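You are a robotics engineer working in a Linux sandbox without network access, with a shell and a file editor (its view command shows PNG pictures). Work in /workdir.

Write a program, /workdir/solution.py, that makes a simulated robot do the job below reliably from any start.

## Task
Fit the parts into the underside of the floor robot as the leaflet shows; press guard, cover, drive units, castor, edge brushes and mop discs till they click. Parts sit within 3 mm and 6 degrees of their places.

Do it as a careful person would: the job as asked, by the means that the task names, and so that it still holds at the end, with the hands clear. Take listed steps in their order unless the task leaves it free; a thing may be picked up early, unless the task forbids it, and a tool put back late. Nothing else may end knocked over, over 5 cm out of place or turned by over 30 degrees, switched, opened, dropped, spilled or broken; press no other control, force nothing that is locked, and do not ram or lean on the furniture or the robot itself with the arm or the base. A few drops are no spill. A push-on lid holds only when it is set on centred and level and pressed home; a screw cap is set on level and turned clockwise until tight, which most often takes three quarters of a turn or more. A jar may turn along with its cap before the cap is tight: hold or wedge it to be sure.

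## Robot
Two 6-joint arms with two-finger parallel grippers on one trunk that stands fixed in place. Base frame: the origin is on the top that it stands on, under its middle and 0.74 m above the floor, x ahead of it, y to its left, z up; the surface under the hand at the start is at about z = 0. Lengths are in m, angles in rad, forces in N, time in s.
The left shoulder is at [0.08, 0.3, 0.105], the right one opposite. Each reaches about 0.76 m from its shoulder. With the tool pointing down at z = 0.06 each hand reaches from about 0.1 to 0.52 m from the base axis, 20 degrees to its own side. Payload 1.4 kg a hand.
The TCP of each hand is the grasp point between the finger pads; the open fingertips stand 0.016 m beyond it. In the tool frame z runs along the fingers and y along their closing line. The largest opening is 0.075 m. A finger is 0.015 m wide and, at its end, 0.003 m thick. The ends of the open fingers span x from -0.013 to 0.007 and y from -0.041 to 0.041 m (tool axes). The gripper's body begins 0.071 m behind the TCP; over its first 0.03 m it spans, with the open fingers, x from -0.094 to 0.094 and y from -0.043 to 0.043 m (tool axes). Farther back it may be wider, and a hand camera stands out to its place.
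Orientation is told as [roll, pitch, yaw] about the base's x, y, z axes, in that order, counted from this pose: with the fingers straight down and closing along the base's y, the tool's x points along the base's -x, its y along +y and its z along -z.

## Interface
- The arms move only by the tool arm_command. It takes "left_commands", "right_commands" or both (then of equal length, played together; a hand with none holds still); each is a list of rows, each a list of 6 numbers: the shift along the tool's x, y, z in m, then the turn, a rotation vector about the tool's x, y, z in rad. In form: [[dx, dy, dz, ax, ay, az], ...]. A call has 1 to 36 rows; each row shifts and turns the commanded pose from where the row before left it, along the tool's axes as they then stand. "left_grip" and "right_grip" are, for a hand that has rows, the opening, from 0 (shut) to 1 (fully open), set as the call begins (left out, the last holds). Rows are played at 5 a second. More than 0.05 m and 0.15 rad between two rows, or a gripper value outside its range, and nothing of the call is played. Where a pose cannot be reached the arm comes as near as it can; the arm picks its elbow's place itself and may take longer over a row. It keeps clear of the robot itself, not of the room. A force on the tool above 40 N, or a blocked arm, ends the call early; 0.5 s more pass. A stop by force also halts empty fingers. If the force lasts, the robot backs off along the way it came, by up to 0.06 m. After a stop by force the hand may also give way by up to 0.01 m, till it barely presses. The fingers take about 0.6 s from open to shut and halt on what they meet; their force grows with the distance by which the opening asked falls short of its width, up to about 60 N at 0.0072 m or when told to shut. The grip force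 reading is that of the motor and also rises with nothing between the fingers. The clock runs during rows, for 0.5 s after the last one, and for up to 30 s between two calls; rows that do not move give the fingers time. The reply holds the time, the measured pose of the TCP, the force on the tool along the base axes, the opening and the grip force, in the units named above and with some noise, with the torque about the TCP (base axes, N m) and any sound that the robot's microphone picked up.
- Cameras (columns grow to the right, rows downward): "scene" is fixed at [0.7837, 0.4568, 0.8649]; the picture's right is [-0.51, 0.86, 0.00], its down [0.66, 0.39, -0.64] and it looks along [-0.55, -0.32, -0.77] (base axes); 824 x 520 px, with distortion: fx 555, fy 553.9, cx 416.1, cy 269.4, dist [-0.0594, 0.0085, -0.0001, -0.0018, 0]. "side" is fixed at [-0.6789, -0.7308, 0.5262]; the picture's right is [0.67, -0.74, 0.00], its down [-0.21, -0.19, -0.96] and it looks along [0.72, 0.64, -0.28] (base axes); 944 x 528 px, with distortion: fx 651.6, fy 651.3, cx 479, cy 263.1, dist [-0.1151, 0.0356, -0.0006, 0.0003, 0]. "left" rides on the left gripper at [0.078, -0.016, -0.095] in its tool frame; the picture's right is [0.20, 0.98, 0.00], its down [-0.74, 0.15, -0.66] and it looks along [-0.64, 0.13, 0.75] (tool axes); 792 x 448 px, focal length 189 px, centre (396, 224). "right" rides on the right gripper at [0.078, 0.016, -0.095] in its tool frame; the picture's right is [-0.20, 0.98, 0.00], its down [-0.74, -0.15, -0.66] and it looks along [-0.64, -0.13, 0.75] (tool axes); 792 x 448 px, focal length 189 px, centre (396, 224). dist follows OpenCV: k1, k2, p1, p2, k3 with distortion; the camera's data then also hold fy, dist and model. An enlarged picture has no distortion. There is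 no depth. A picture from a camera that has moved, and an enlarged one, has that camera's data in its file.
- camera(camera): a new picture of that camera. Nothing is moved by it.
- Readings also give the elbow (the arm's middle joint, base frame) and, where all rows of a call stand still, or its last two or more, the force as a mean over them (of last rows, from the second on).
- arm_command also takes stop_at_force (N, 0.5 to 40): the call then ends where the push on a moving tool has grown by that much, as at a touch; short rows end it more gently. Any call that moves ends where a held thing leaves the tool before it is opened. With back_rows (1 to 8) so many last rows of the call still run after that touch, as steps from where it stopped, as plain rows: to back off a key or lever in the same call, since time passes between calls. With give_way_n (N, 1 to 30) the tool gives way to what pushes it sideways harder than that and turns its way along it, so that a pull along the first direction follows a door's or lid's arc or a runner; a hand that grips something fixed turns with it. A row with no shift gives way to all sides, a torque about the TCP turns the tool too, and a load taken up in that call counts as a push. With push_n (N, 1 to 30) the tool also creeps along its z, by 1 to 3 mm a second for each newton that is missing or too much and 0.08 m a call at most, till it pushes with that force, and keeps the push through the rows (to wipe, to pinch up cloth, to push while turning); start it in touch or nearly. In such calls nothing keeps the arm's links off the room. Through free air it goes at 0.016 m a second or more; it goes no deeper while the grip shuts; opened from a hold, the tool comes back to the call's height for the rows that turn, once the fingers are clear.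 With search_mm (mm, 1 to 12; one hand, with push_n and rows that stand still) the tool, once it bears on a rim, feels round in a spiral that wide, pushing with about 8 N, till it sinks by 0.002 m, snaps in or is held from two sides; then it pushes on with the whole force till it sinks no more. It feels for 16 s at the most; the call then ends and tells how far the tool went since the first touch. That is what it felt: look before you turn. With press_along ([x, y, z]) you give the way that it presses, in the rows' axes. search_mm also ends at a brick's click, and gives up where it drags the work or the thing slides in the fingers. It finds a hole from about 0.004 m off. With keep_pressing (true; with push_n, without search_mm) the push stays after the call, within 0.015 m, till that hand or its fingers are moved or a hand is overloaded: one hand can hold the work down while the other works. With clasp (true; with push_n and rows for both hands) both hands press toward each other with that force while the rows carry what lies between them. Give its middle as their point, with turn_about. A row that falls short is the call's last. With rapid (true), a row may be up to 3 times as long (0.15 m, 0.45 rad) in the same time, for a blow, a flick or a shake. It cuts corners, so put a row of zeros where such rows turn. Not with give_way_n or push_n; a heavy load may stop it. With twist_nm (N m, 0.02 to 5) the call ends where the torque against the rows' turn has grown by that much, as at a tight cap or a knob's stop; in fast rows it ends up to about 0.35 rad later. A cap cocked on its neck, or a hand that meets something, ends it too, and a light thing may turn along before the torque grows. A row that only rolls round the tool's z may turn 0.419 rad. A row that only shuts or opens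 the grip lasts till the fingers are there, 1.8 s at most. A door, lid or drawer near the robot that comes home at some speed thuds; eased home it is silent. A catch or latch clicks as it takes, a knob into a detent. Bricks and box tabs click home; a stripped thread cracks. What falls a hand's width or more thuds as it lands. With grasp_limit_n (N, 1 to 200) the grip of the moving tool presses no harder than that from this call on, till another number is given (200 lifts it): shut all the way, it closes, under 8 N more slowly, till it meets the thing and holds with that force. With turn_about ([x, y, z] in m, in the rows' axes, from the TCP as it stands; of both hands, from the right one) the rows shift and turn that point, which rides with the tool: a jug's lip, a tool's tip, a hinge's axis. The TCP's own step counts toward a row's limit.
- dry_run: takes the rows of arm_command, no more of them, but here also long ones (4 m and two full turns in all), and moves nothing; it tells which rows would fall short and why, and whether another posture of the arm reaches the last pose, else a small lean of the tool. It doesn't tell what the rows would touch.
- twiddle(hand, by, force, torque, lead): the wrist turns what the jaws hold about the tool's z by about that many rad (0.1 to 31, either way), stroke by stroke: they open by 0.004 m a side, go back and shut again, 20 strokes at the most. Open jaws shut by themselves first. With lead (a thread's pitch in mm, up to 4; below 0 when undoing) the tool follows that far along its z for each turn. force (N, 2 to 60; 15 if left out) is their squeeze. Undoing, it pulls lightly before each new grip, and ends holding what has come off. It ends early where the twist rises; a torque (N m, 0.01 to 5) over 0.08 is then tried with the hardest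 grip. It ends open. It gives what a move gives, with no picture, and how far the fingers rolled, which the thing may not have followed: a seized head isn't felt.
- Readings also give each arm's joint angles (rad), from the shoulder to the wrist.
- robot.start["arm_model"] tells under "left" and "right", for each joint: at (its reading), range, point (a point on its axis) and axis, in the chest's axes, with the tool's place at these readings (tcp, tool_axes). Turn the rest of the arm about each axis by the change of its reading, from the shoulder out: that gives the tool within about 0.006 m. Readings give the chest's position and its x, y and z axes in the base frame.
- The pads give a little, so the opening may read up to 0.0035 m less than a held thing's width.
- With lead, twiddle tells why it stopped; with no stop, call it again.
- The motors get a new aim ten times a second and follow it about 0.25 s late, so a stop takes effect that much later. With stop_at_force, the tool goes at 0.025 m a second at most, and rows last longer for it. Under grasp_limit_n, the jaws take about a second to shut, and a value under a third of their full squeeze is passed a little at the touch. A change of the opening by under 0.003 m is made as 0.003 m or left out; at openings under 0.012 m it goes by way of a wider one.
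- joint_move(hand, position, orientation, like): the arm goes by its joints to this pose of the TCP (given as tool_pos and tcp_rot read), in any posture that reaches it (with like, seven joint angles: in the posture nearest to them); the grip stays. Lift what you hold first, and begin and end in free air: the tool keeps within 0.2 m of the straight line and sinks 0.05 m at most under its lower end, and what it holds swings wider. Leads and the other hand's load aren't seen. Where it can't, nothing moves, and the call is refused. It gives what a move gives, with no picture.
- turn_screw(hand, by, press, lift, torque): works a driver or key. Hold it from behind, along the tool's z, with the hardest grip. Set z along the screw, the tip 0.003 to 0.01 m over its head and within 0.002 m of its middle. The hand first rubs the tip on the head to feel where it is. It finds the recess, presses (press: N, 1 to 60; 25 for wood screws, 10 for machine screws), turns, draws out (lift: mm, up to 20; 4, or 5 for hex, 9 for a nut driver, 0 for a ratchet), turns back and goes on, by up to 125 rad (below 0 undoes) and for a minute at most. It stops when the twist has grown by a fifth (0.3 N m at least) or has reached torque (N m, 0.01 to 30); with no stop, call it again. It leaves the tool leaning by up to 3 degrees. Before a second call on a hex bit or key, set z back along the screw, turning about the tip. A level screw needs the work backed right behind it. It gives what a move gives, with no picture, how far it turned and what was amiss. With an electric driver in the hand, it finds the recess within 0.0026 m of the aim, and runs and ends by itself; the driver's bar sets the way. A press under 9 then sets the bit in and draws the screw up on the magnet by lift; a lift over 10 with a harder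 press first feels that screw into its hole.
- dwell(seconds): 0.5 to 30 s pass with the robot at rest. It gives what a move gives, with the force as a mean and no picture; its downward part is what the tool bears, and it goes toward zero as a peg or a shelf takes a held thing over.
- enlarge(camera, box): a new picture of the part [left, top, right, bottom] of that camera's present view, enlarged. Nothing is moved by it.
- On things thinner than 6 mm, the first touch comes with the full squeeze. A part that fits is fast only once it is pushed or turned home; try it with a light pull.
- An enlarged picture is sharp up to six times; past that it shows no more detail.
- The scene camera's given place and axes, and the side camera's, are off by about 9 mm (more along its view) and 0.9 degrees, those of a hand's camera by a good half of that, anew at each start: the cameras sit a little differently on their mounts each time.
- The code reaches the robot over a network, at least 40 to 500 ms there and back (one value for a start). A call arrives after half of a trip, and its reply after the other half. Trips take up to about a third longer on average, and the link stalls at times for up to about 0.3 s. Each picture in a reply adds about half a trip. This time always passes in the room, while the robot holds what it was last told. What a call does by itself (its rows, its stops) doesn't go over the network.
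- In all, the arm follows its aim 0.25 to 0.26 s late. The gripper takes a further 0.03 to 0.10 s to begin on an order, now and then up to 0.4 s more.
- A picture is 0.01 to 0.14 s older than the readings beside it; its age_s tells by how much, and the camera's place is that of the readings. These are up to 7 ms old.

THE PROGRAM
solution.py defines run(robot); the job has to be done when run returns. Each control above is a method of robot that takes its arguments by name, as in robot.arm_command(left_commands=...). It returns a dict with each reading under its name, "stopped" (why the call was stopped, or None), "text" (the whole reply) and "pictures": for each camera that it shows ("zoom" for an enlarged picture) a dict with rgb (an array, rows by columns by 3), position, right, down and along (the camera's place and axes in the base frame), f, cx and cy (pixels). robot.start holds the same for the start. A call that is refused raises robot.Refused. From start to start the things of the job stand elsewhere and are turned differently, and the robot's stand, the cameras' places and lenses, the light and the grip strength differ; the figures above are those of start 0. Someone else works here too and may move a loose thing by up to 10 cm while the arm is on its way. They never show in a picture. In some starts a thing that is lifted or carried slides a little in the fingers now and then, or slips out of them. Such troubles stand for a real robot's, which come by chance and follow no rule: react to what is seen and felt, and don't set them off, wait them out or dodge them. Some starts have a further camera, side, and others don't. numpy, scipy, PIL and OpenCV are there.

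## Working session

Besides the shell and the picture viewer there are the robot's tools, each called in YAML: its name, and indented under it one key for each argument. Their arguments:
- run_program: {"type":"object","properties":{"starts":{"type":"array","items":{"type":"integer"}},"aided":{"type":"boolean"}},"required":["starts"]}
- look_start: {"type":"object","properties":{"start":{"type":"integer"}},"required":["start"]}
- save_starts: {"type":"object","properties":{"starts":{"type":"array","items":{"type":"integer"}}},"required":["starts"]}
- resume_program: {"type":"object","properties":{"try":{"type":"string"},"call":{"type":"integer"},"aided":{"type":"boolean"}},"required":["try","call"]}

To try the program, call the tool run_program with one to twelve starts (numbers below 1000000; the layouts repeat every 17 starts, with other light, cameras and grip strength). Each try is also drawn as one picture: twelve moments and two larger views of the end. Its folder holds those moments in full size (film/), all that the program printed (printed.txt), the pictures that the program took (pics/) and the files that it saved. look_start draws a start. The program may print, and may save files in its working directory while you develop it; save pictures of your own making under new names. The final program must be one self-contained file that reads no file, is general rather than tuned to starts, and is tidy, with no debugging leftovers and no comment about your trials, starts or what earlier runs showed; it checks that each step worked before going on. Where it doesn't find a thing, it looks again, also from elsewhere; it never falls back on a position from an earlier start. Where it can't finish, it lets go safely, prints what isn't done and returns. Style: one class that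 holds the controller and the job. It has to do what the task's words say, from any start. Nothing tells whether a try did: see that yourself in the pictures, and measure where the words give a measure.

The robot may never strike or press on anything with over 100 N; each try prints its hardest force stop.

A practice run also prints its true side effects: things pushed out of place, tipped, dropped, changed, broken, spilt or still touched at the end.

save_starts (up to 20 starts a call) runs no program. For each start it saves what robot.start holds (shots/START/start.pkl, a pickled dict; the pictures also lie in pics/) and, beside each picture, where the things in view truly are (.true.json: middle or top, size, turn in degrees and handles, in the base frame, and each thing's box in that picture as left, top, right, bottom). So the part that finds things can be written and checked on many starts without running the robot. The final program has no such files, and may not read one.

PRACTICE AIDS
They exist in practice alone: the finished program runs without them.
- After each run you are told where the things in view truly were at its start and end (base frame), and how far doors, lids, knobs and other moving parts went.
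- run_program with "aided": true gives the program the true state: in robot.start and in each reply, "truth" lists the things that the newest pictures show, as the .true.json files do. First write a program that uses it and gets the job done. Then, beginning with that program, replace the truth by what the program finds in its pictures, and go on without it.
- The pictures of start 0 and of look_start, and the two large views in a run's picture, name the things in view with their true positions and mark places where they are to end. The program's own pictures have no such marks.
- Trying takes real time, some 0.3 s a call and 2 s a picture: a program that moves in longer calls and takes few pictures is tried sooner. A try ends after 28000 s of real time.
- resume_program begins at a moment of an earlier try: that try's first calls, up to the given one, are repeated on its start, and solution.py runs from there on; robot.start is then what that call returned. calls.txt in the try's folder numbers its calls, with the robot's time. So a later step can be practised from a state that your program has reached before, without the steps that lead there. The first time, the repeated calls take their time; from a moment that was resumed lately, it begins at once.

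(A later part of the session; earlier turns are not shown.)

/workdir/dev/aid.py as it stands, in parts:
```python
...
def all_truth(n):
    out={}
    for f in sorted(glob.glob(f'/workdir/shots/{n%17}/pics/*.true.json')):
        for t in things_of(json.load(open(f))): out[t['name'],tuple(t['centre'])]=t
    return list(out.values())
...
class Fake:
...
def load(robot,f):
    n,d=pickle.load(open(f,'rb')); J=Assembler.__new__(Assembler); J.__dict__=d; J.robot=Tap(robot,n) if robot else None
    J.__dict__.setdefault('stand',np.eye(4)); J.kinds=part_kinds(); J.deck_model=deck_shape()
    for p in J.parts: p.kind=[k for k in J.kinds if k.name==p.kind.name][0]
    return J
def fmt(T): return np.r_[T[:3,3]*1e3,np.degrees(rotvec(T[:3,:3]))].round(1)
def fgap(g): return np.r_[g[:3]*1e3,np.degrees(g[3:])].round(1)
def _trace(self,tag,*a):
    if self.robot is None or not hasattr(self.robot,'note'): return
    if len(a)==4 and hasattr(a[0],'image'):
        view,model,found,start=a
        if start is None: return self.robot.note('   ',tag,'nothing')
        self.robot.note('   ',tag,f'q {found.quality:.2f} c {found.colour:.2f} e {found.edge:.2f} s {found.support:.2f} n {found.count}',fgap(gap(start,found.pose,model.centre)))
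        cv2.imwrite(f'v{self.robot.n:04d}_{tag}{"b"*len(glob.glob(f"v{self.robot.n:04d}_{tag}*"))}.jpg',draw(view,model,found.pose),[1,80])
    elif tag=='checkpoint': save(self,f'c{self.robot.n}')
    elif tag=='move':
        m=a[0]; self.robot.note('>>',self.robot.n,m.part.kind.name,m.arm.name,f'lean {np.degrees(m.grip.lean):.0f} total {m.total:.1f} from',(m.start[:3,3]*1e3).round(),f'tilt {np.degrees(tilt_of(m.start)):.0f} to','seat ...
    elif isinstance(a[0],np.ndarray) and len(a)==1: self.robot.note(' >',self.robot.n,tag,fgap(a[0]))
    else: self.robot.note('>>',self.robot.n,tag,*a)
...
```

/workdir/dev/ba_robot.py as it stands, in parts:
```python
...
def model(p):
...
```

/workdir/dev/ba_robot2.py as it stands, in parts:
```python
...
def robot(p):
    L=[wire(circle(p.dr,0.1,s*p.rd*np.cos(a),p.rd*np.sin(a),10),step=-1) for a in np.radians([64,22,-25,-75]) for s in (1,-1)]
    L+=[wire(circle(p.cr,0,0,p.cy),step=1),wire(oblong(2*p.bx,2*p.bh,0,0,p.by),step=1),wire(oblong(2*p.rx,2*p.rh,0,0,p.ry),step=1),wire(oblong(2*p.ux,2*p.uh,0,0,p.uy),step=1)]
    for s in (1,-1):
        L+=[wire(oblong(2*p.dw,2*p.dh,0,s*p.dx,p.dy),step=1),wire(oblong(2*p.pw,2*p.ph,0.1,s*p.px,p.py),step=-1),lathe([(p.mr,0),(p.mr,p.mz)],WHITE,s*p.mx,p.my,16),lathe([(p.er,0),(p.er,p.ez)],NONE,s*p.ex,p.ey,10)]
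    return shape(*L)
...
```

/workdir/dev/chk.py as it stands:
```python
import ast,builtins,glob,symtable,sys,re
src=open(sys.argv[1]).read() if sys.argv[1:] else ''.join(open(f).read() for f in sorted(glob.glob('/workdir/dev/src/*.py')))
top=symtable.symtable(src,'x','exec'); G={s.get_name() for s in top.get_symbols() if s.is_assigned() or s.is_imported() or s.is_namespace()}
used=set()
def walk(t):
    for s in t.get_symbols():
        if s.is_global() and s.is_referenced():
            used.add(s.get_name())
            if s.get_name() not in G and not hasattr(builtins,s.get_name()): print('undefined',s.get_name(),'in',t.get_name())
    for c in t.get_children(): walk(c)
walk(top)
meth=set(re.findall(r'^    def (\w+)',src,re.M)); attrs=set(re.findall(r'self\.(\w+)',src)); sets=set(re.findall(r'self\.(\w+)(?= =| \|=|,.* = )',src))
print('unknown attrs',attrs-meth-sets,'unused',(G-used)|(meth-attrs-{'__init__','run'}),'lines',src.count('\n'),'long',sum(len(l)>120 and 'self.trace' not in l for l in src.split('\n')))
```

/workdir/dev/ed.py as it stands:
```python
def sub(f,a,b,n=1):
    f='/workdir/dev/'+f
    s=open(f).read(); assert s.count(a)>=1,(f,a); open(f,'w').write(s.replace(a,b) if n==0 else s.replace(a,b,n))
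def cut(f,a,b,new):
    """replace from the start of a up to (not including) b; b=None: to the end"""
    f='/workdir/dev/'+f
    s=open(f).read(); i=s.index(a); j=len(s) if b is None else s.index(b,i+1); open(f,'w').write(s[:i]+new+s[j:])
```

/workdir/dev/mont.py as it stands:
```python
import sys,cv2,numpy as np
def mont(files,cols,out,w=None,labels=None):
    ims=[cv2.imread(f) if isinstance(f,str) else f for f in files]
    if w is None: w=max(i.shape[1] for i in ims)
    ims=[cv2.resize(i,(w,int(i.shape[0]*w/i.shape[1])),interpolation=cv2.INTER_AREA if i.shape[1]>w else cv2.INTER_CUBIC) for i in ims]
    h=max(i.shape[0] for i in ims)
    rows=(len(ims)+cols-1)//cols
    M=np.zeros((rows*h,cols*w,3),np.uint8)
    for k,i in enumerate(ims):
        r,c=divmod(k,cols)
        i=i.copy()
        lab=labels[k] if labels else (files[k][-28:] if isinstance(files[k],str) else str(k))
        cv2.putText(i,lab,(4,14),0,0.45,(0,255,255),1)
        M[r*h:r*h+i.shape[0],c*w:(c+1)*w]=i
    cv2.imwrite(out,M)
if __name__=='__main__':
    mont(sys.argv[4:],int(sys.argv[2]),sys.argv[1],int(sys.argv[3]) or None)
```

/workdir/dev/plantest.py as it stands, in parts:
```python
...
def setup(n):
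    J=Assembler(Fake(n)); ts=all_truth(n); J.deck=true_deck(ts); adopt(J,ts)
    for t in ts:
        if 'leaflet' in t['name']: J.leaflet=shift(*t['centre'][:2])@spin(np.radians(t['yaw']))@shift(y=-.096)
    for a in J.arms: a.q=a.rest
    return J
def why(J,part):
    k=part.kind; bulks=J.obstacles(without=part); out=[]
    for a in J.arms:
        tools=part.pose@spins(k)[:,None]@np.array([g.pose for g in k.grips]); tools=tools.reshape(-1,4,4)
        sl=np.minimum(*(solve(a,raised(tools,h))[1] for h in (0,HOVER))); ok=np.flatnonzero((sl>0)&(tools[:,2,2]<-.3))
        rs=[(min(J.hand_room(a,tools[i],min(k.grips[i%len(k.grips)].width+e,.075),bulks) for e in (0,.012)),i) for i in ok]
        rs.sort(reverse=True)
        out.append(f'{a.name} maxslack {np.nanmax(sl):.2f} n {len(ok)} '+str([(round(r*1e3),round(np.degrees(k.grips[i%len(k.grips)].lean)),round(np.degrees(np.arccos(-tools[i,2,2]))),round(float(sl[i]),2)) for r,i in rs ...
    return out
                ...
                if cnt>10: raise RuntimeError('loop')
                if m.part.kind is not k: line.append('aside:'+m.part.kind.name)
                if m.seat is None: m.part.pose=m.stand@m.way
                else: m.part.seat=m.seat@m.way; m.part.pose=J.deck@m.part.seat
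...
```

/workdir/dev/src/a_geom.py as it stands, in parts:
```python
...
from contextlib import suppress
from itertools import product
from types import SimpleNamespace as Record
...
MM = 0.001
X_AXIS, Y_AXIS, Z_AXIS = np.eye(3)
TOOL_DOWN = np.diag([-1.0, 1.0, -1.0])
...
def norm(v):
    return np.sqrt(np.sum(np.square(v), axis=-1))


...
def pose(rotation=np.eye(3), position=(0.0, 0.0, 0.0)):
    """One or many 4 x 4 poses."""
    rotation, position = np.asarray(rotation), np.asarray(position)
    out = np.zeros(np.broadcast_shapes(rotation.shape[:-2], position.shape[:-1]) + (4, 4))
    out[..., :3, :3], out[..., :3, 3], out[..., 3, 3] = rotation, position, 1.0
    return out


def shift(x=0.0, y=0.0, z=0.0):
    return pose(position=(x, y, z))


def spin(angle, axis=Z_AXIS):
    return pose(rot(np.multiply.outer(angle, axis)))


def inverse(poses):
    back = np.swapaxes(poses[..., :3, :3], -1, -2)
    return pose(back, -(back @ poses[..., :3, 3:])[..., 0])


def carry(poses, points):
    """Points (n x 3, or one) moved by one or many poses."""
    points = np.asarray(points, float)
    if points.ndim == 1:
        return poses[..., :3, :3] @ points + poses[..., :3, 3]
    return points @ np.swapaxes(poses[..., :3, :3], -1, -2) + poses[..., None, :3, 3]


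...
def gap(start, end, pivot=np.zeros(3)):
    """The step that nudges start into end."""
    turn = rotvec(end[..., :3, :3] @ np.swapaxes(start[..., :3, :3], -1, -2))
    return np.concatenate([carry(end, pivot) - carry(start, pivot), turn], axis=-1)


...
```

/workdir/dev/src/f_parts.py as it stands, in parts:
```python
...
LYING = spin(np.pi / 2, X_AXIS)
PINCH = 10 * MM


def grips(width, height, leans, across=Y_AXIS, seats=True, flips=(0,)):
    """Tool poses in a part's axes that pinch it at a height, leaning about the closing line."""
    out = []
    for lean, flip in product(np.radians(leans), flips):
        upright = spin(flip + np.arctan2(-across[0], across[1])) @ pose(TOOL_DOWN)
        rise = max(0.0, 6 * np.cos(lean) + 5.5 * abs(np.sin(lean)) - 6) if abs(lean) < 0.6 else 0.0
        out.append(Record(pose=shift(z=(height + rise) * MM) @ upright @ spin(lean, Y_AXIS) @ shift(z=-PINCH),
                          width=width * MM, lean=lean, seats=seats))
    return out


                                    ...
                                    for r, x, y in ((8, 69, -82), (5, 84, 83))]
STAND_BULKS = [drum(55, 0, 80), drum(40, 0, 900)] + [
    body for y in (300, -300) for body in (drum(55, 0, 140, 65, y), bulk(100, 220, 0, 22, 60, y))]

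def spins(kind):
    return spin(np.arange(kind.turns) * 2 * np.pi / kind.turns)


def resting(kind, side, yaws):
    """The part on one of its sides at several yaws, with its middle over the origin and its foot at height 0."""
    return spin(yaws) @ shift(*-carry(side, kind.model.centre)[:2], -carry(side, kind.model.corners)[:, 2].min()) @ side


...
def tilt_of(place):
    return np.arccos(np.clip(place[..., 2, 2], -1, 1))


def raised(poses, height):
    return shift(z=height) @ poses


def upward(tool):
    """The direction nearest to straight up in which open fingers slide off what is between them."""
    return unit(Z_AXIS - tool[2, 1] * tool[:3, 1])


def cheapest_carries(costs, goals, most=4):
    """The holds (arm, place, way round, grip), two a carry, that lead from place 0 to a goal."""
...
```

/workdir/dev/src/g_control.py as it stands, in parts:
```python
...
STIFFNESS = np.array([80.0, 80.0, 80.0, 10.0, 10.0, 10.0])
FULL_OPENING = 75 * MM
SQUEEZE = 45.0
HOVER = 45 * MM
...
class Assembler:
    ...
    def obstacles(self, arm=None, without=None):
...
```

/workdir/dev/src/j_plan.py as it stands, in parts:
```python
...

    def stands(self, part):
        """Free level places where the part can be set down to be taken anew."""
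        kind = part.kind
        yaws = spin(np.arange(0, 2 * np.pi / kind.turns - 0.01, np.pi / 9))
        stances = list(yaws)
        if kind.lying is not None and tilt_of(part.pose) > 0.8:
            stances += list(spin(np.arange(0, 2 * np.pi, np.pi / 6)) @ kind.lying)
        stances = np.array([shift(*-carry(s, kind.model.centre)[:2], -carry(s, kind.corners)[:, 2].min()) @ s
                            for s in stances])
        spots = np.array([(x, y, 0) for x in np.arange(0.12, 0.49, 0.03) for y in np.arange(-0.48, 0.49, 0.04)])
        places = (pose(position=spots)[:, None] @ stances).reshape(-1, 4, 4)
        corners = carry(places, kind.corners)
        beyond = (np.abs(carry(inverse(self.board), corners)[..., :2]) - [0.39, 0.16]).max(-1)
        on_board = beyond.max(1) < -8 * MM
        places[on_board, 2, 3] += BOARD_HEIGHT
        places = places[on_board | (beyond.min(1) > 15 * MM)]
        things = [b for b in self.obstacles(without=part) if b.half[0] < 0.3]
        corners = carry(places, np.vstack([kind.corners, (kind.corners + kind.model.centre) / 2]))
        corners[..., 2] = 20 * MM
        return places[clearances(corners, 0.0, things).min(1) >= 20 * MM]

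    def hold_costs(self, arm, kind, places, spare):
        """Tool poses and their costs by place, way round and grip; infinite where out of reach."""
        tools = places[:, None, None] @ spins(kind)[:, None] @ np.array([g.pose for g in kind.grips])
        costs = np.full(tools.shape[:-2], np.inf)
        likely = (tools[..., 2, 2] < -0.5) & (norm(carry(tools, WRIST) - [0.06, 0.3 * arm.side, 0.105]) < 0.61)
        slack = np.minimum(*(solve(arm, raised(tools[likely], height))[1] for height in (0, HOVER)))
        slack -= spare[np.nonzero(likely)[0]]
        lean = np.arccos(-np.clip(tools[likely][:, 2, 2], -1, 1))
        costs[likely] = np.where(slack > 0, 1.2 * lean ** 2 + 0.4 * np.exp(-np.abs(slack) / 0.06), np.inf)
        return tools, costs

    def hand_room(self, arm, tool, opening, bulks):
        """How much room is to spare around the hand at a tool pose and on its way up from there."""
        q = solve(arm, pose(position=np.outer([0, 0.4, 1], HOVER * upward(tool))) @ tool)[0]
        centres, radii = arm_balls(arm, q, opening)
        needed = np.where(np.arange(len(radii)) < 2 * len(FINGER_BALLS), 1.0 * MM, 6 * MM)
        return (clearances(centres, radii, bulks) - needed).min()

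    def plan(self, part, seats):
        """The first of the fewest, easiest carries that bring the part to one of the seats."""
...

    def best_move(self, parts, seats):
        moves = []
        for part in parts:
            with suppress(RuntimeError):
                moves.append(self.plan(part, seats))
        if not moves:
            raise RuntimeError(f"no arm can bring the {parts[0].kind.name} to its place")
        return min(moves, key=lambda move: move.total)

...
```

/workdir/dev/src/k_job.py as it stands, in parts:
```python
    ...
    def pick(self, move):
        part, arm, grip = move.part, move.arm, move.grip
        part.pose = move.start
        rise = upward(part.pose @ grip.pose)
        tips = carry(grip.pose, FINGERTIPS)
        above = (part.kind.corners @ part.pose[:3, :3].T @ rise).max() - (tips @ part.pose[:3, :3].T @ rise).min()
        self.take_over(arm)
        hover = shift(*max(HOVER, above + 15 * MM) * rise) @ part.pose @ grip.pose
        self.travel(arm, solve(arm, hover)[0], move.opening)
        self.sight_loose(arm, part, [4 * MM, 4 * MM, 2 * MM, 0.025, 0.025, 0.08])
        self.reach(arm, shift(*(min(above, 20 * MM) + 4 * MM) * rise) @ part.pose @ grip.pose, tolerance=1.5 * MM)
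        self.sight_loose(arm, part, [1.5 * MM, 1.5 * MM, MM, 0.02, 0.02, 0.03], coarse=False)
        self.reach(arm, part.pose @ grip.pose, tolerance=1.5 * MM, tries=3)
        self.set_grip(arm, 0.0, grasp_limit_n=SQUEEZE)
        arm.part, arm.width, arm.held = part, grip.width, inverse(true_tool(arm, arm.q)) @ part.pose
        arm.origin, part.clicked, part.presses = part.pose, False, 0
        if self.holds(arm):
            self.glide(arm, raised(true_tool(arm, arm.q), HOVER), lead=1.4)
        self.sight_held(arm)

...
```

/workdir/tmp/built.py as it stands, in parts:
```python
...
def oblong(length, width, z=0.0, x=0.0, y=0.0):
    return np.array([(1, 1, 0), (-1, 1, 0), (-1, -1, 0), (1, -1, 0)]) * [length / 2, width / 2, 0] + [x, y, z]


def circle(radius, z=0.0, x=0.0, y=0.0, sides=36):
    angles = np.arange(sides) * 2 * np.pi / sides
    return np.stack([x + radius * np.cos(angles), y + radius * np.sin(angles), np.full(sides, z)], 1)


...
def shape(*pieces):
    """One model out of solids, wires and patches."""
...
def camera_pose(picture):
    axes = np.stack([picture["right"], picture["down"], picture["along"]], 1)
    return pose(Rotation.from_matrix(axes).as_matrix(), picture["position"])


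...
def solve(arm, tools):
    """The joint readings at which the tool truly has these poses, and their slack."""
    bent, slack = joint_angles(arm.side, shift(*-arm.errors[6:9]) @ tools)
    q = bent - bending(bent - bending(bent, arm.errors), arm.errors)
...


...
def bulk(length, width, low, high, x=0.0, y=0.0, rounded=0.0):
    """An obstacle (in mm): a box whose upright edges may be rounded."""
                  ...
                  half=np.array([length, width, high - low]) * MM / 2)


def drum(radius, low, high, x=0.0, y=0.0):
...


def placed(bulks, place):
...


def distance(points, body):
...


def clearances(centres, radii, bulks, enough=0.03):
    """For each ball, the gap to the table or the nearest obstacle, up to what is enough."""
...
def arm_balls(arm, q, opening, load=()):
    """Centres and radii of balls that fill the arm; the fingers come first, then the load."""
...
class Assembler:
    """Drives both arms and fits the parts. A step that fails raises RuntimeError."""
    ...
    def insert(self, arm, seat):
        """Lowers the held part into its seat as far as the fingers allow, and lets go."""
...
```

```bash
cd /workdir; python dev/mont.py tmp/m.png 2 900 shots/1/pics/*scene.png shots/6/pics/*scene.png shots/7/pics/*scene.png shots/16/pics/*scene.png; python - <<'EOF'
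import sys; sys.path.insert(0,'dev')
from aid import *
for n in (1,6,11,16,7,5,4):
    print(n)
    for t in all_truth(n):
        if n in(1,6,11,16) and t['name'] not in ('brush roller','floor robot board','floor robot') and 'leaflet' not in t['name']: continue
        print('   ',t['name'],t['centre'],t['yaw'],t['tilt'])
EOF
```

```text
1
    floor robot [0.337, -0.132, 0.049] -91.0 0
    brush roller [0.5, 0.19, 0.025] -109.0 9
    floor robot board [0.329, -0.132, 0.006] -91.0 0
6
    floor robot [0.342, 0.193, 0.049] -90.0 0
    brush roller [0.498, 0.512, 0.026] -58.0 8
11
    floor robot [0.343, 0.17, 0.049] -90.0 0
    brush roller [0.503, 0.521, 0.025] -61.0 7
    floor robot board [0.335, 0.17, 0.006] -90.0 0
    floor robot leaflet [0.609, 0.175, 0.133] -91.0 0
16
    floor robot [0.343, -0.23, 0.049] -90.0 0
    brush roller [0.5, 0.107, 0.026] 132.0 18
    floor robot board [0.335, -0.23, 0.006] -90.0 0
7
    floor robot [0.343, -0.23, 0.049] -90.0 0
    brush roller [0.465, 0.099, 0.028] -63.0 0
    battery pack [0.3, -0.015, 0.028] -90.0 0
    dust box [0.33, -0.44, 0.029] -90.0 0
    filter cassette [0.316, -0.626, 0.02] 25.0 21
    roller guard [0.375, 0.04, 0.019] -90.0 0
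    battery cover [0.135, -0.03, 0.012] 32.0 8
    drive unit [0.401, -0.436, 0.026] -171.0 90
    edge brush [0.287, 0.1, 0.023] -90.0 0
    mop disc [0.129, -0.487, 0.011] 80.0 0
    drive unit [0.511, -0.489, 0.022] 0.0 101
    edge brush [0.132, 0.119, 0.011] -35.0 0
    mop disc [0.224, -0.506, 0.023] -47.0 0
    ball castor [0.433, -0.599, 0.026] -7.0 89
    floor robot board [0.335, -0.23, 0.006] -90.0 0
    floor robot leaflet [0.605, -0.23, 0.133] -90.0 0
5
    floor robot [0.343, -0.23, 0.049] -90.0 0
    brush roller [0.45, 0.04, 0.028] -90.0 0
    battery pack [0.29, 0.014, 0.028] 12.0 0
    dust box [0.361, -0.416, 0.029] 90.0 0
    filter cassette [0.376, -0.502, 0.022] -109.0 0
    roller guard [0.374, 0.078, 0.019] 95.0 0
    battery cover [0.165, -0.007, 0.016] -17.0 13
    drive unit [0.435, -0.42, 0.039] -90.0 0
    edge brush [0.287, 0.1, 0.023] -90.0 0
    mop disc [0.128, -0.479, 0.011] 54.0 0
    drive unit [0.322, -0.625, 0.026] -87.0 90
    edge brush [0.136, 0.093, 0.011] 149.0 0
    mop disc [0.223, -0.474, 0.023] -40.0 0
    ball castor [0.61, -0.57, 0.014] -3.0 90
    floor robot board [0.335, -0.23, 0.006] -90.0 0
    floor robot leaflet [0.605, -0.23, 0.133] -90.0 0
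4
    floor robot [0.339, 0.09, 0.049] -90.0 0
    brush roller [0.444, 0.361, 0.028] -90.0 0
    battery pack [0.295, 0.305, 0.028] -90.0 0
    dust box [0.327, -0.12, 0.029] -90.0 0
    filter cassette [0.385, -0.209, 0.022] -96.0 0
    roller guard [0.367, 0.402, 0.019] 86.0 0
    battery cover [0.02, 0.159, 0.006] -113.0 0
    drive unit [0.432, -0.099, 0.039] -90.0 0
    edge brush [0.286, 0.436, 0.023] 77.0 0
    mop disc [0.143, -0.219, 0.011] -110.0 0
    drive unit [0.466, -0.151, 0.026] 74.0 90
    edge brush [0.175, 0.46, 0.023] -58.0 0
    mop disc [0.24, -0.138, 0.023] 76.0 0
    ball castor [0.508, -0.345, 0.014] -71.0 90
    floor robot board [0.331, 0.09, 0.006] -90.0 0
    floor robot leaflet [0.605, 0.07, 0.133] -90.0 0
```

View /workdir/tmp/m.png

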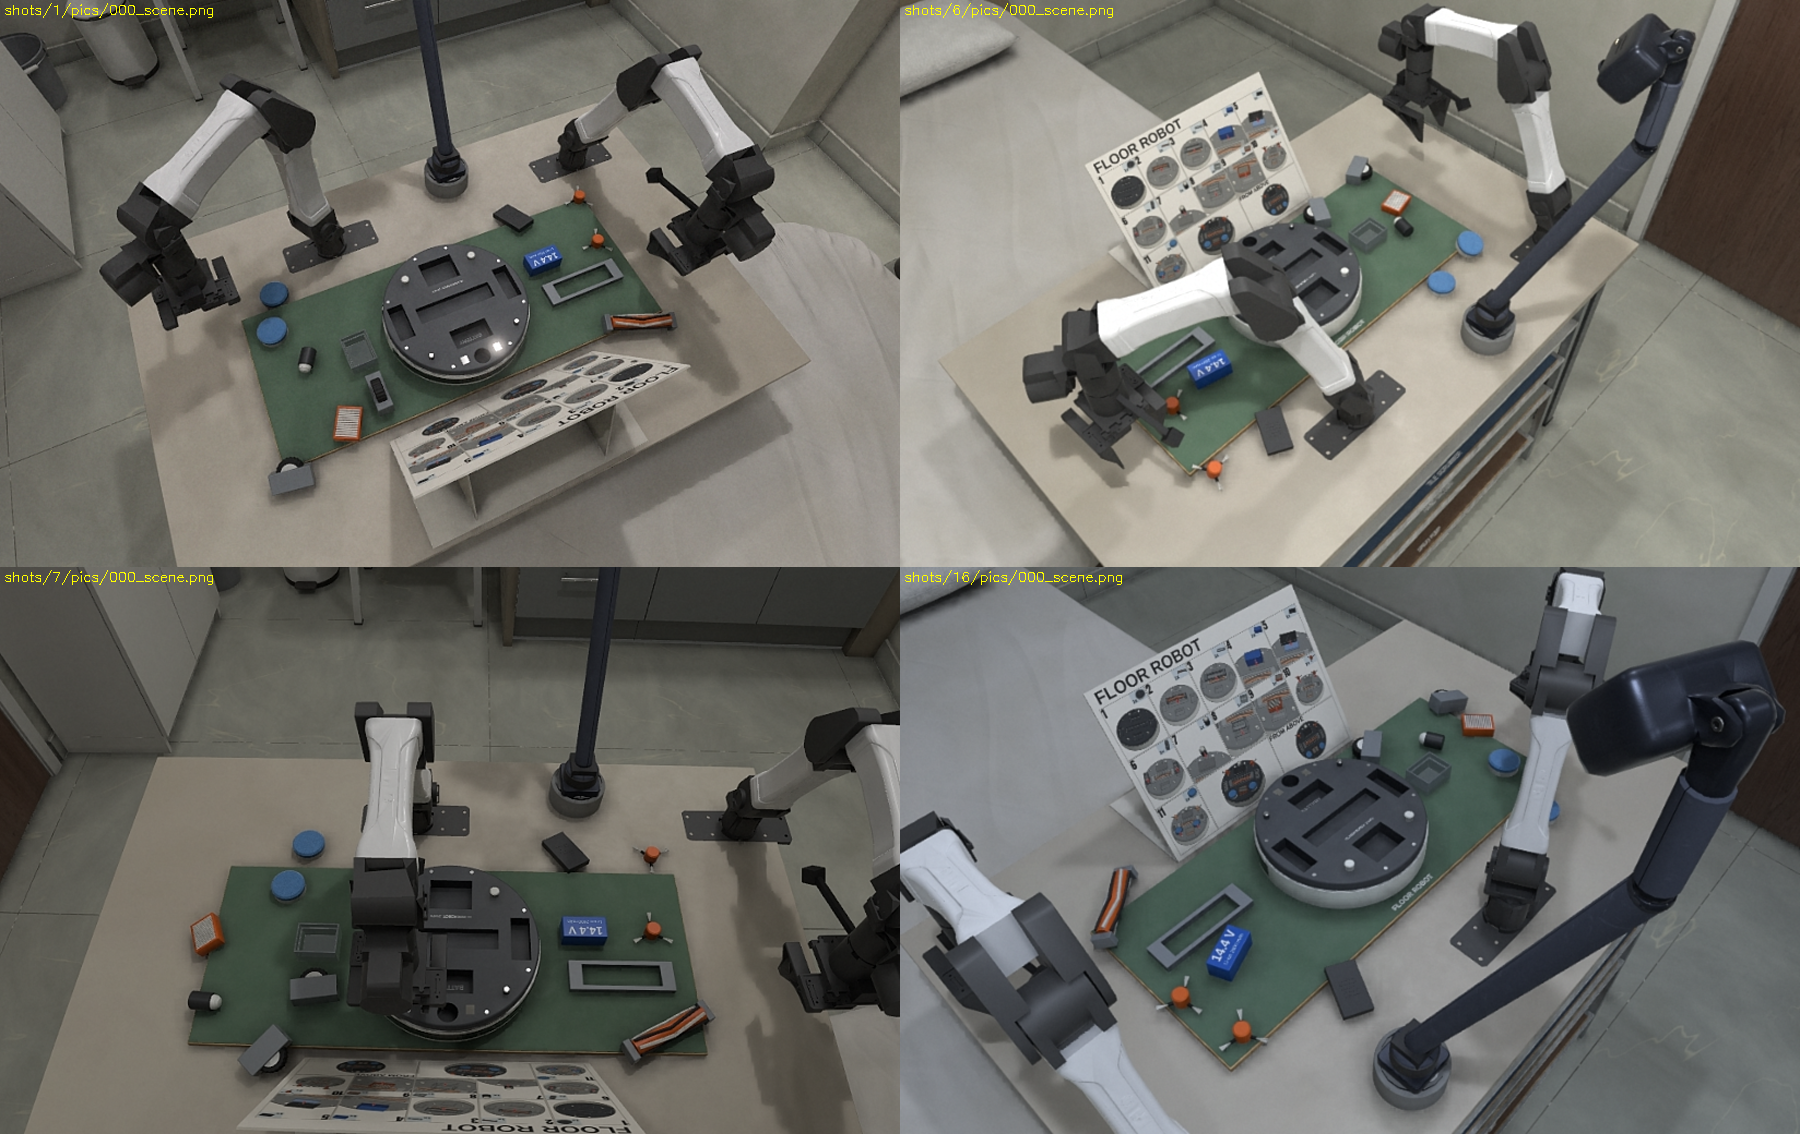

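```bash
cd /workdir; cat > tmp/e1.py <<'EOF'
import sys; sys.path.insert(0,'/workdir/dev')
from ed import *
sub('src/f_parts.py','''                          width=width * MM, lean=lean, seats=seats))
    return out
''','''                          width=width * MM, opening=min((width + 16) * MM, FULL_OPENING), cost=0.0, seats=seats))
    return out


def rough_grips(kind, up):
    """Grips that take a part askew, off centre or another way across, in arrays."""
    size, count = kind.model.high - kind.model.low, 12 if kind.round else 4
    frames = np.concatenate([spin(np.arange(count) * 2 * np.pi / count), [LYING, inverse(LYING)]])
    widths = np.where(kind.round & (np.abs(frames[:, 2, 1]) < 0.5), size[0], np.abs(frames[:, :3, 1]) @ size)
    which, lean, roll, skew, offset, rise = np.array(list(product(
        np.flatnonzero(widths < 72 * MM), range(0, 360, 15), range(-30, 31, 10), (-15, 0, 15),
        (0,) if kind.round else (-0.6, -0.3, 0, 0.3, 0.6), (0, 4 * MM)))).T
    frames, widths = frames[which.astype(int)], widths[which.astype(int)]
    points = np.where(np.abs(frames[:, 2, 1:2]) < 0.5, carry(kind.grips[0].pose, PINCH * Z_AXIS), kind.model.centre)
    points = points + frames[:, :3, 0] * size * offset[:, None] / 2 + np.outer(rise, up)
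    turns = Rotation.from_euler("YXZ", np.c_[lean, roll, skew], degrees=True).as_matrix()
    poses = pose(frames[:, :3, :3] @ TOOL_DOWN @ turns, points) @ shift(z=-PINCH)
    pads = [carry(poses, PINCH * Z_AXIS) + poses[:, :3, 1] * side * widths[:, None] / 2 for side in (1, -1)]
    touch = np.max([np.min([distance(pad, body) for body in kind.bulks], 0) for pad in pads], 0) < MM
    costs = 1.0 + (roll / 25) ** 2 + (skew / 20) ** 2 + 2 * offset ** 2 + 30 * rise + 0.5 * (widths > 68 * MM)
    return poses[touch], widths[touch], costs[touch]
''')
sub('src/f_parts.py','PINCH = 10 * MM\n','PINCH, FULL_OPENING = 10 * MM, 75 * MM\n')
sub('src/g_control.py','FULL_OPENING = 75 * MM\n','')
cut('src/f_parts.py','STAND_BULKS =','def spins','''STAND_BULKS = [drum(52, 0, 42), drum(42, 0, 105), drum(30, 0, 900)] + [
    body for y in (300, -300) for body in (drum(42, 0, 70, 60, y), drum(55, 65, 140, 60, y), bulk(76, 204, 0, 5, 60, y))]


''')
cut('src/j_plan.py','    def stands(','    def best_move','''    def stands(self, part):
        """Free level places where the part can be set down to be taken anew."""
        kind = part.kind
        stances = resting(kind, np.eye(4), np.arange(0, 2 * np.pi / kind.turns - 0.01, np.pi / 9))
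        if kind.lying is not None and tilt_of(part.pose) > 0.8:
            stances = np.concatenate([stances, resting(kind, kind.lying, np.arange(12) * np.pi / 6)])
        spots = np.array(list(product(np.arange(0.12, 0.49, 0.03), np.arange(-0.48, 0.49, 0.04), [0])))
        places = (pose(position=spots)[:, None] @ stances).reshape(-1, 4, 4)
        beyond = (np.abs(carry(inverse(self.board), carry(places, kind.corners))[..., :2]) - BOARD_HALF).max(-1)
        on_board = beyond.max(1) < -8 * MM
        places[on_board, 2, 3] += BOARD_HEIGHT
        places = places[on_board | (beyond.min(1) > 15 * MM) & (np.abs(places[:, 1, 3]) < 0.38)]
        things = [body for body in self.obstacles(without=part) if body.half[0] < 0.3]
        corners = carry(places, np.vstack([kind.corners, (kind.corners + kind.model.centre) / 2]))
        corners[..., 2] = 20 * MM
        return places[clearances(corners, 0.0, things).min(1) >= 20 * MM]

    def hold_costs(self, arm, tools, spare):
        """How awkward these tool poses are; infinite where they leave the joints less than spare."""
        costs = np.full(tools.shape[:-2], np.inf)
        likely = (tools[..., 2, 2] < -0.5) & (norm(carry(tools, WRIST) - [0.06, 0.3 * arm.side, 0.105]) < 0.61)
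        if likely.any():
            slack = np.minimum(*(solve(arm, raised(tools[likely], height))[1] for height in (0, HOVER)))
            slack -= np.broadcast_to(spare, costs.shape)[likely]
            lean = np.arccos(-np.clip(tools[likely][:, 2, 2], -1, 1))
            costs[likely] = np.where(slack > 0, 1.2 * lean ** 2 + 0.4 * np.exp(-np.abs(slack) / 0.06), np.inf)
        return costs

    def hand_room(self, arm, tool, opening, bulks):
        """How much room is to spare around the hand at a tool pose and on its way up from there."""
        q = solve(arm, pose(position=np.outer([0, 0.4, 1], HOVER * upward(tool))) @ tool)[0]
        centres, radii = arm_balls(arm, q, opening)
        needed = np.where(np.arange(len(radii)) < 2 * len(FINGER_BALLS), 1.0 * MM, 6 * MM)
        return (clearances(centres, radii, bulks) - needed).min()

    def last_resorts(self, part, bulks):
        """The best few rough grips that an arm can take on the part as it lies."""
        poses, widths, drawbacks = rough_grips(part.kind, part.pose[2, :3])
        tools, own, out = part.pose @ poses, placed(part.kind.bulks, part.pose), []
        openings = np.minimum(widths + 24 * MM, FULL_OPENING)
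        for arm in self.arms:
            costs = self.hold_costs(arm, tools, 0.04) + drawbacks
            free = (k for k in np.argsort(costs)[:min(1500, np.isfinite(costs).sum())]
                    if self.hand_room(arm, tools[k], openings[k], bulks + own) > 0
                    and self.hand_room(arm, tools[k], widths[k], bulks) > 0)
            out += [Record(pose=poses[k], width=widths[k], opening=openings[k], cost=drawbacks[k], seats=False)
                    for k in islice(free, 5)]
        return out

    def first_carry(self, part, seats, stands, grips, holder):
        """The first of the fewest, easiest carries that bring the part to one of the seats, if any."""
        kind, bulks = part.kind, self.obstacles(without=part)
        places = np.array([part.pose, *(raised(self.deck @ seat, kind.release) for seat in seats), *stands])
        seat_rows = np.arange(1, 1 + len(seats))
        tools = places[:, None, None] @ spins(kind)[:, None] @ np.array([grip.pose for grip in grips])
        spare = np.where(np.arange(len(places)) > len(seats), 0.08, 0.03)[:, None, None]
        costs = np.array([self.hold_costs(arm, tools, spare) for arm in self.arms]) + [grip.cost for grip in grips]
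        costs[:, seat_rows] = np.where([grip.seats for grip in grips], 1.5 * costs[:, seat_rows], np.inf)
        checked = set()
        if holder is not None:
            taken = (int(holder is self.arms[1]), 0, 0, len(grips) - 1)
            costs[:, 0], costs[taken], checked = np.inf, 0.0, {taken}
        for _ in range(400):
            total, holds = cheapest_carries(costs, seat_rows)
            if not holds:
                break
            if checked.issuperset(holds):
                take, put = holds[:2]
                return Record(part=part, arm=self.arms[take[0]], grip=grips[take[3]], total=total,
                              start=part.pose @ spins(kind)[take[2]], way=spins(kind)[put[2]], stand=places[put[1]],
                              seat=seats[put[1] - 1] if put[1] in seat_rows else None)
            for hold in set(holds) - checked:
                checked.add(hold)
                grip = grips[hold[3]]
                wide = min(grip.width + 6 * MM, FULL_OPENING) if hold[1] in seat_rows else grip.opening - 4 * MM
                room = min(self.hand_room(self.arms[hold[0]], tools[hold[1:]], width, bulks) for width in (grip.width, wide))
                costs[hold] += np.inf if room < -2 * MM else 0.3 * max(0.0, 1.0 - room / MM)
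        return None

    def plan(self, part, seats, holder=None, held=()):
        """The next carry of a part: straight to a seat, else by way of a stand, else in a rough grip."""
        grips = part.kind.grips + list(held)
        move = self.first_carry(part, seats, (), grips, holder)
        if move is None or move.total > 2.2:
            stands = self.stands(part)
            move = self.first_carry(part, seats, stands, grips, holder)
            if move is None and holder is None:
                grips += self.last_resorts(part, self.obstacles(without=part))
                move = self.first_carry(part, seats, stands, grips, holder)
        if move is None:
            raise RuntimeError(f"no arm can bring the {part.kind.name} to its place")
        return move

''')
sub('src/a_geom.py','from itertools import product','from itertools import islice, product')
sub('src/k_job.py','move.opening)','grip.opening)')
sub('aid.py',"f'lean {np.degrees(m.grip.lean):.0f} total","f'grip {fgap(gap(m.part.kind.grips[0].pose,m.grip.pose)).round()} cost {m.grip.cost:.1f} total")
sub('plantest.py',"round(np.degrees(k.grips[i%len(k.grips)].lean)),","")
sub('plantest.py',"                if m.part.kind is not k: line.append('aside:'+m.part.kind.name)\n","                if m.grip.cost: print('  rough',n,k.name,m.arm.name,'w',round(m.grip.width*1e3),fgap(gap(k.grips[0].pose,m.grip.pose,PINCH*Z_AXIS)),round(m.grip.cost,1),'tooltilt',round(180-np.degrees(tilt_of(m.start@m.grip.pose))),'to',fmt(m.stand))\n")
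EOF
python tmp/e1.py; python dev/chk.py; python dev/plantest.py 1 4 5 6 & python dev/plantest.py 7 11 16; wait
```

```text
unknown attrs set() unused {'swing', 'misfit', 'section', 'jacobian', 'Assembler', 'between'} lines 1775 long 20
  rough 1 brush roller left w 33 [ 0.  0.  0. 10.  0.  0.] 1.2 tooltilt 3 to [120. -80.   0.   0.   0. -80.]
1 2 1 1 1 4 3 1 1 2 2 9 s
  rough 7 drive unit right w 53 [  -4.     0.     4.2   -0.  -100.    -0. ] 1.3 tooltilt 10 to [ 120.  -106.3   14.4  -69.3   69.3   69.3]
  rough 7 filter right w 59 [  0.    0.    0.  -23.5 -23.5 -87.8] 1.0 tooltilt 14 to [120. -80.   0.   0.   0. 100.]
7 2 1 1 1 5 3 1 2 2 2 14 s
  FAIL 4 battery cover [ 20. 159.   0.] 0 left maxslack 0.48 n 7 [(-23, 0, 0.42), (-32, 10, 0.33), (-37, 20, 0.23)] right maxslack 0.31 n 3 [(-30, 10, 0.11), (-46, 20, 0.23), (-48, 30, 0.31)]
4 1 1 1 0 4 2 1 1 2 3 6 s
  rough 11 brush roller left w 33 [  22.2   -0.     0.    23.2   15.4 -176.5] 1.3 tooltilt 12 to [ 450.  400.   12.   -0.   -0. -100.]
11 2 1 1 1 3 3 1 1 2 2 5 s
  rough 5 castor right w 46 [   0.     4.     0.9 -101.2   27.1   90.7] 1.7 tooltilt 45 to [251.4 -20.2  26.3  87.8 -23.5 -23.5]
5 1 1 1 1 4 3 1 1 2 2 11 s
  rough 16 brush roller left w 33 [   0.     0.     0.   -45.8  -14.9 -170.8] 1.2 tooltilt 18 to [120. 120.   0.   0.   0.  60.]
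  rough 16 drive unit right w 53 [   0.     0.     4.2  110.4   29.6 -110.4] 1.0 tooltilt 30 to [253.1 -17.3  26.4  90.7  52.4 -90.7]
16 2 1 1 1 6 3 1 1 2 2 20 s
  rough 6 brush roller left w 33 [  0.    0.    0.   -0.  -15.7 179.3] 1.2 tooltilt 5 to [120. 120.   0.   0.   0.  80.]
6 2 1 1 1 6 3 1 1 2 2 14 s
```

```bash
cd /workdir; cat > dev/t.py <<'EOF'
from plantest import *
J=setup(4); part=[p for p in J.parts if p.kind.name=='battery cover'][0]; bulks=J.obstacles(without=part)
poses,widths,dr=rough_grips(part.kind,part.pose[2,:3]); tools=part.pose@poses; print(len(poses))
for arm in J.arms:
    c=J.hold_costs(arm,tools,0.04)+dr; ks=np.flatnonzero(np.isfinite(c)); print(arm.name,len(ks))
    rs=sorted([(J.hand_room(arm,tools[k],widths[k]+.024,bulks),k) for k in ks],reverse=True)
    for r,k in rs[:6]:
        q=solve(arm, pose(position=np.outer([0, 0.4, 1], HOVER * upward(tools[k]))) @ tools[k])[0]; ce,ra=arm_balls(arm,q,widths[k]+.024); cl=clearances(ce,ra,bulks); i=np.unravel_index(cl.argmin(),cl.shape)
        print(round(r*1e3,1),fgap(gap(part.kind.grips[0].pose,poses[k],PINCH*Z_AXIS)),round(c[k],2),q[0],i,(ce[i]*1e3).round(),ra[i[1]])
EOF
python dev/t.py; python dev/mont.py tmp/m.png 2 900 shots/4/pics/*scene.png shots/4/pics/*side.png 2>/dev/null || python dev/mont.py tmp/m.png 1 1200 shots/4/pics/*scene.png
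```

```text
7240
left 389
-0.4 [-23.9   0.    0.    5.8  31.1 -17.2] 2.85 [ 2.07  0.26  2.24  1.18  1.7  -0.18] (np.int64(0), np.int64(32)) [  1. 204.   2.] 0.0015392857142857142
-2.5 [  0.    0.    0.    7.9  16.2 -16.2] 1.85 [ 2.07  0.07  2.3   1.05  1.72 -0.16] (np.int64(0), np.int64(32)) [ -9. 180.   0.] 0.0015392857142857142
-2.9 [ 12.    0.    0.    7.9  16.2 -16.2] 2.03 [ 2.07  0.11  2.25  1.06  1.72 -0.17] (np.int64(0), np.int64(32)) [-14. 169.   0.] 0.0015392857142857142
-4.0 [-12.    0.    0.    7.9  16.2 -16.2] 2.03 [ 2.08  0.03  2.34  1.05  1.72 -0.16] (np.int64(0), np.int64(32)) [ -5. 191.   0.] 0.0015392857142857142
-4.2 [12.   0.   0.   9.9 -1.3 15. ] 1.94 [ 1.98 -0.19  2.43  0.9   1.75  0.27] (np.int64(0), np.int64(34)) [-19. 156.  -2.] 0.0015392857142857142
-4.2 [ 23.9   0.    0.    9.9   1.3 -15. ] 2.48 [ 2.08 -0.12  2.39  0.89  1.74 -0.15] (np.int64(0), np.int64(32)) [-20. 155.  -2.] 0.0015392857142857142
right 168
-4.2 [ 12.   -0.    0.   -1.9  14.4 164.4] 2.06 [1.55 0.83 1.09 1.15 1.41 0.65] (np.int64(0), np.int64(32)) [ 46. 130.  -2.] 0.0015392857142857142
-4.2 [ 23.9  -0.    0.   -1.9  14.4 164.4] 2.55 [1.56 0.78 1.18 1.11 1.41 0.66] (np.int64(0), np.int64(32)) [ 41. 119.  -2.] 0.0015392857142857142
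-8.5 [ 23.9  -0.   -0.    0.   15.7 179.3] 2.01 [1.58 0.8  1.13 1.13 1.41 0.42] (np.int64(0), np.int64(34)) [ 41. 120.  -2.] 0.0015392857142857142
-9.4 [ 12.   -0.   -0.    0.   15.7 179.3] 1.56 [1.57 0.86 1.03 1.18 1.41 0.41] (np.int64(0), np.int64(83)) [ 60. -23. 321.] 0.038
-11.5 [ 12.    0.    0.   15.6  32.1 -19.7] 3.21 [ 1.97  0.61  1.7   0.73  2.18 -2.01] (np.int64(0), np.int64(28)) [-25.  48.  32.] 0.0125
-12.7 [ -23.9    0.     0.   -23.2  -15.4 -176.5] 2.04 [1.58 0.73 1.25 0.85 1.51 0.39] (np.int64(0), np.int64(84)) [ 58.  21. 313.] 0.038
```

View /workdir/tmp/m.png

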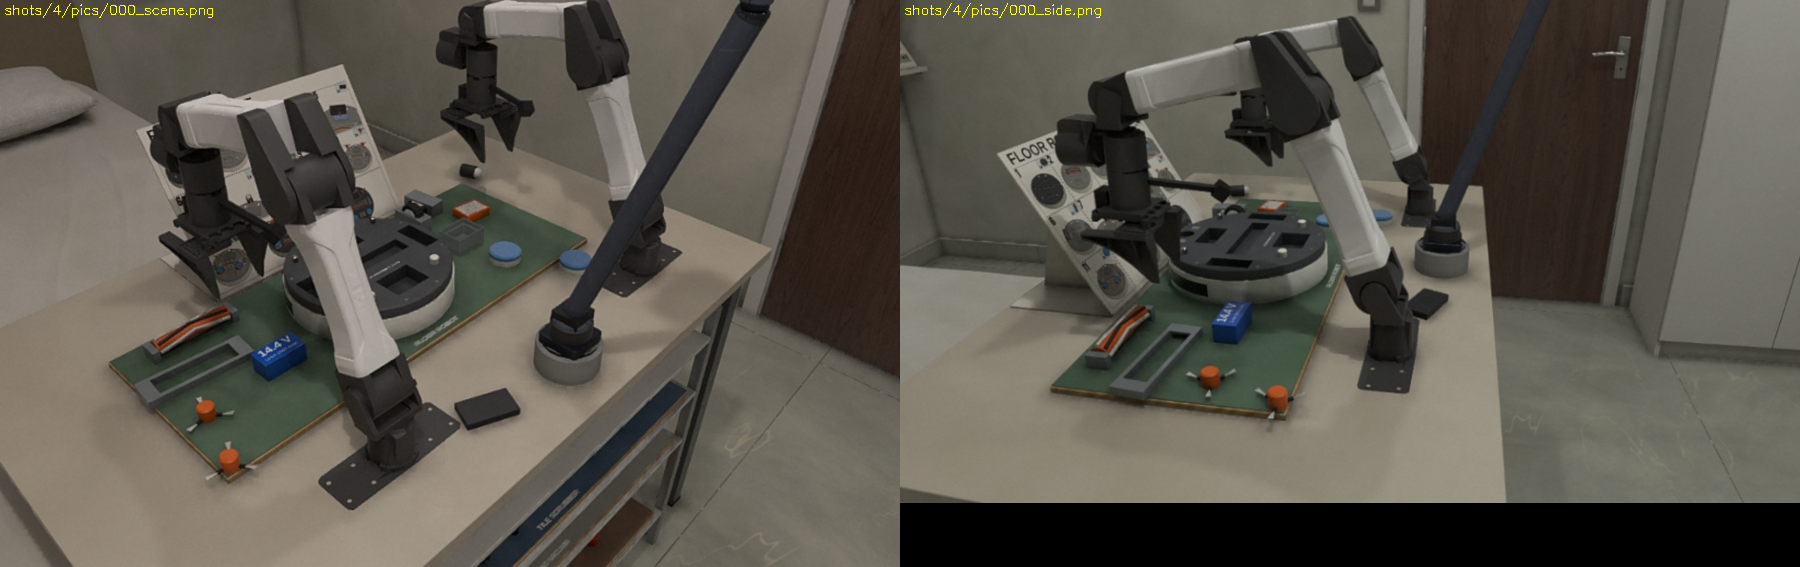

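```bash
cd /workdir; cat > dev/t.py <<'EOF'
from plantest import *
J=setup(4); part=[p for p in J.parts if p.kind.name=='battery cover'][0]; bulks=J.obstacles(without=part); arm=J.arms[0]
for flip in (0,np.pi):
  for lean in (-30,-20,-10,0,10,20,30):
    for off in (-25,0,25):
        g=grips(46,9,[lean])[0].pose; t=part.pose@spin(flip)@shift(off*MM)@g
        q,sl=solve(arm, pose(position=np.outer([0, 0.4, 1], HOVER * upward(t))) @ t); ce,ra=arm_balls(arm,q,.062); cl=clearances(ce,ra,bulks); i=np.unravel_index((cl+(np.arange(len(ra))<64)*.005).argmin(),cl.shape)
        if sl.min()>-.1: print(round(flip),lean,off,'sl',sl.min().round(2),'room',round(cl[i]*1e3),q[0],int(i[0]),int(i[1]),(ce[i]*1e3).round(),ra[i[1]].round(3))
print(len(FINGER_BALLS),len(PALM_BALLS))
EOF
python dev/t.py
```

```text
0 -30 -25 sl 0.25 room -51 [ 1.72 -1.09  2.81  0.92  1.44 -0.22] 2 80 [ 65. 307. 112.] 0.023
0 -30 0 sl 0.26 room -51 [ 1.78 -0.93  2.79  0.76  1.48 -0.16] 2 80 [ 55. 284. 112.] 0.023
0 -30 25 sl 0.3 room -37 [ 1.82 -0.77  2.76  0.63  1.5  -0.13] 1 80 [ 45. 261.  85.] 0.023
0 -20 -25 sl 0.33 room -57 [ 1.79 -0.82  2.73  0.89  1.51 -0.17] 1 80 [ 60. 297. 106.] 0.023
0 -20 0 sl 0.37 room -50 [ 1.83 -0.67  2.69  0.78  1.52 -0.13] 1 80 [ 50. 274. 106.] 0.023
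0 -20 25 sl 0.42 room -25 [ 1.85 -0.53  2.63  0.7   1.53 -0.11] 0 80 [ 41. 251.  88.] 0.023
0 -10 -25 sl 0.42 room -57 [ 1.84 -0.57  2.63  0.9   1.55 -0.13] 0 80 [ 54. 283. 106.] 0.023
0 -10 0 sl 0.48 room -35 [ 1.86 -0.44  2.57  0.84  1.55 -0.11] 0 80 [ 45. 260. 106.] 0.023
0 -10 25 sl 0.54 room -10 [ 1.87 -0.32  2.5   0.79  1.55 -0.1 ] 1 80 [ 35. 237. 124.] 0.023
0 0 -25 sl 0.38 room -41 [ 1.86 -0.34  2.54  0.95  1.57 -0.11] 0 80 [ 47. 266. 122.] 0.023
0 0 0 sl 0.42 room -17 [ 1.88 -0.23  2.46  0.91  1.57 -0.1 ] 1 80 [ 37. 243. 140.] 0.023
0 0 25 sl 0.44 room -25 [ 1.89 -0.13  2.38  0.89  1.57 -0.09] 0 88 [-27.  34. 185.] 0.038
0 10 -25 sl 0.31 room -21 [ 1.88 -0.13  2.43  1.02  1.59 -0.09] 0 80 [ 39. 247. 136.] 0.023
0 10 0 sl 0.33 room -26 [ 1.89 -0.03  2.34  1.01  1.59 -0.08] 0 88 [-29.  30. 165.] 0.038
0 10 25 sl 0.33 room -31 [ 1.9   0.06  2.25  1.01  1.58 -0.07] 1 87 [-31.  31. 187.] 0.045
0 20 -25 sl 0.23 room -26 [ 1.89  0.06  2.33  1.1   1.6  -0.08] 0 88 [-29.  30. 139.] 0.038
0 20 0 sl 0.23 room -31 [ 1.9   0.15  2.22  1.11  1.6  -0.07] 0 87 [-32.  30. 148.] 0.045
0 20 25 sl 0.22 room -33 [ 1.91  0.24  2.12  1.13  1.59 -0.06] 2 87 [-42.   7. 193.] 0.045
0 30 -25 sl 0.16 room -34 [ 1.9   0.25  2.22  1.19  1.61 -0.06] 0 88 [-38.  12. 109.] 0.038
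0 30 0 sl 0.14 room -33 [ 1.91  0.33  2.11  1.22  1.6  -0.06] 2 87 [-41.  10. 167.] 0.045
0 30 25 sl 0.11 room -38 [ 1.91  0.41  2.    1.26  1.6  -0.05] 1 72 [ 0. 10. 60.] 0.006
32 16
```

```bash
cd /workdir; cat > dev/t.py <<'EOF'
from plantest import *
import PIL.Image
out=[]
for n,cam in ((4,'side'),(4,'scene'),(7,'scene')):
    J=Assembler(Fake(n)); p=J.robot.start['pictures'][cam]; j=json.load(open(f'shots/{n}/pics/000_{cam}.json'))
    S=3; im=cv2.resize(np.clip((p['rgb'][:,:,::-1]/255.)**.55*300,0,255).astype(np.uint8),None,fx=S,fy=S,interpolation=cv2.INTER_CUBIC); C=inverse(camera_pose(p)); us=[]
    K=np.array([[p['f'],0,p['cx']],[0,p.get('fy',p['f']),p['cy']],[0,0,1]]); D=np.array(p.get('dist',[0]*5),float)
    arm=J.arms[0 if n==4 else 1]; ce,ra=arm_balls(arm,arm.q,.075)
    for c,r in zip(ce,ra):
        if r>.013:
            l=carry(C,c); u=cv2.projectPoints(l[None],np.zeros(3),np.zeros(3),K,D)[0][0,0]*S; us.append(u); cv2.circle(im,tuple(u.astype(int)),int(r*p['f']/l[2]*S),(0,255,0),1)
    for b in STAND_BULKS:
        for z in (-1,1):
            pts=carry(C@b.pose,circle(b.half[0],z*min(b.half[2],.3)) if b.rounded else oblong(*2*b.half[:2],z*b.half[2])); u=cv2.projectPoints(pts,np.zeros(3),np.zeros(3),K,D)[0][:,0]*S; cv2.polylines(im,[u.astype(np.int32)],True,(0,0,255),1)
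    us=np.array(us); a=np.maximum(us.min(0)-[150,150],0).astype(int); b=(us.max(0)+[450,350]).astype(int); cv2.imwrite(f'tmp/a{len(out)}.png',im[a[1]:b[1],a[0]:b[0]]); out.append(f'tmp/a{len(out)}.png')
EOF
python dev/t.py; python dev/mont.py tmp/m.png 2 950 tmp/a0.png tmp/a1.png
```

```text
(no output)
```

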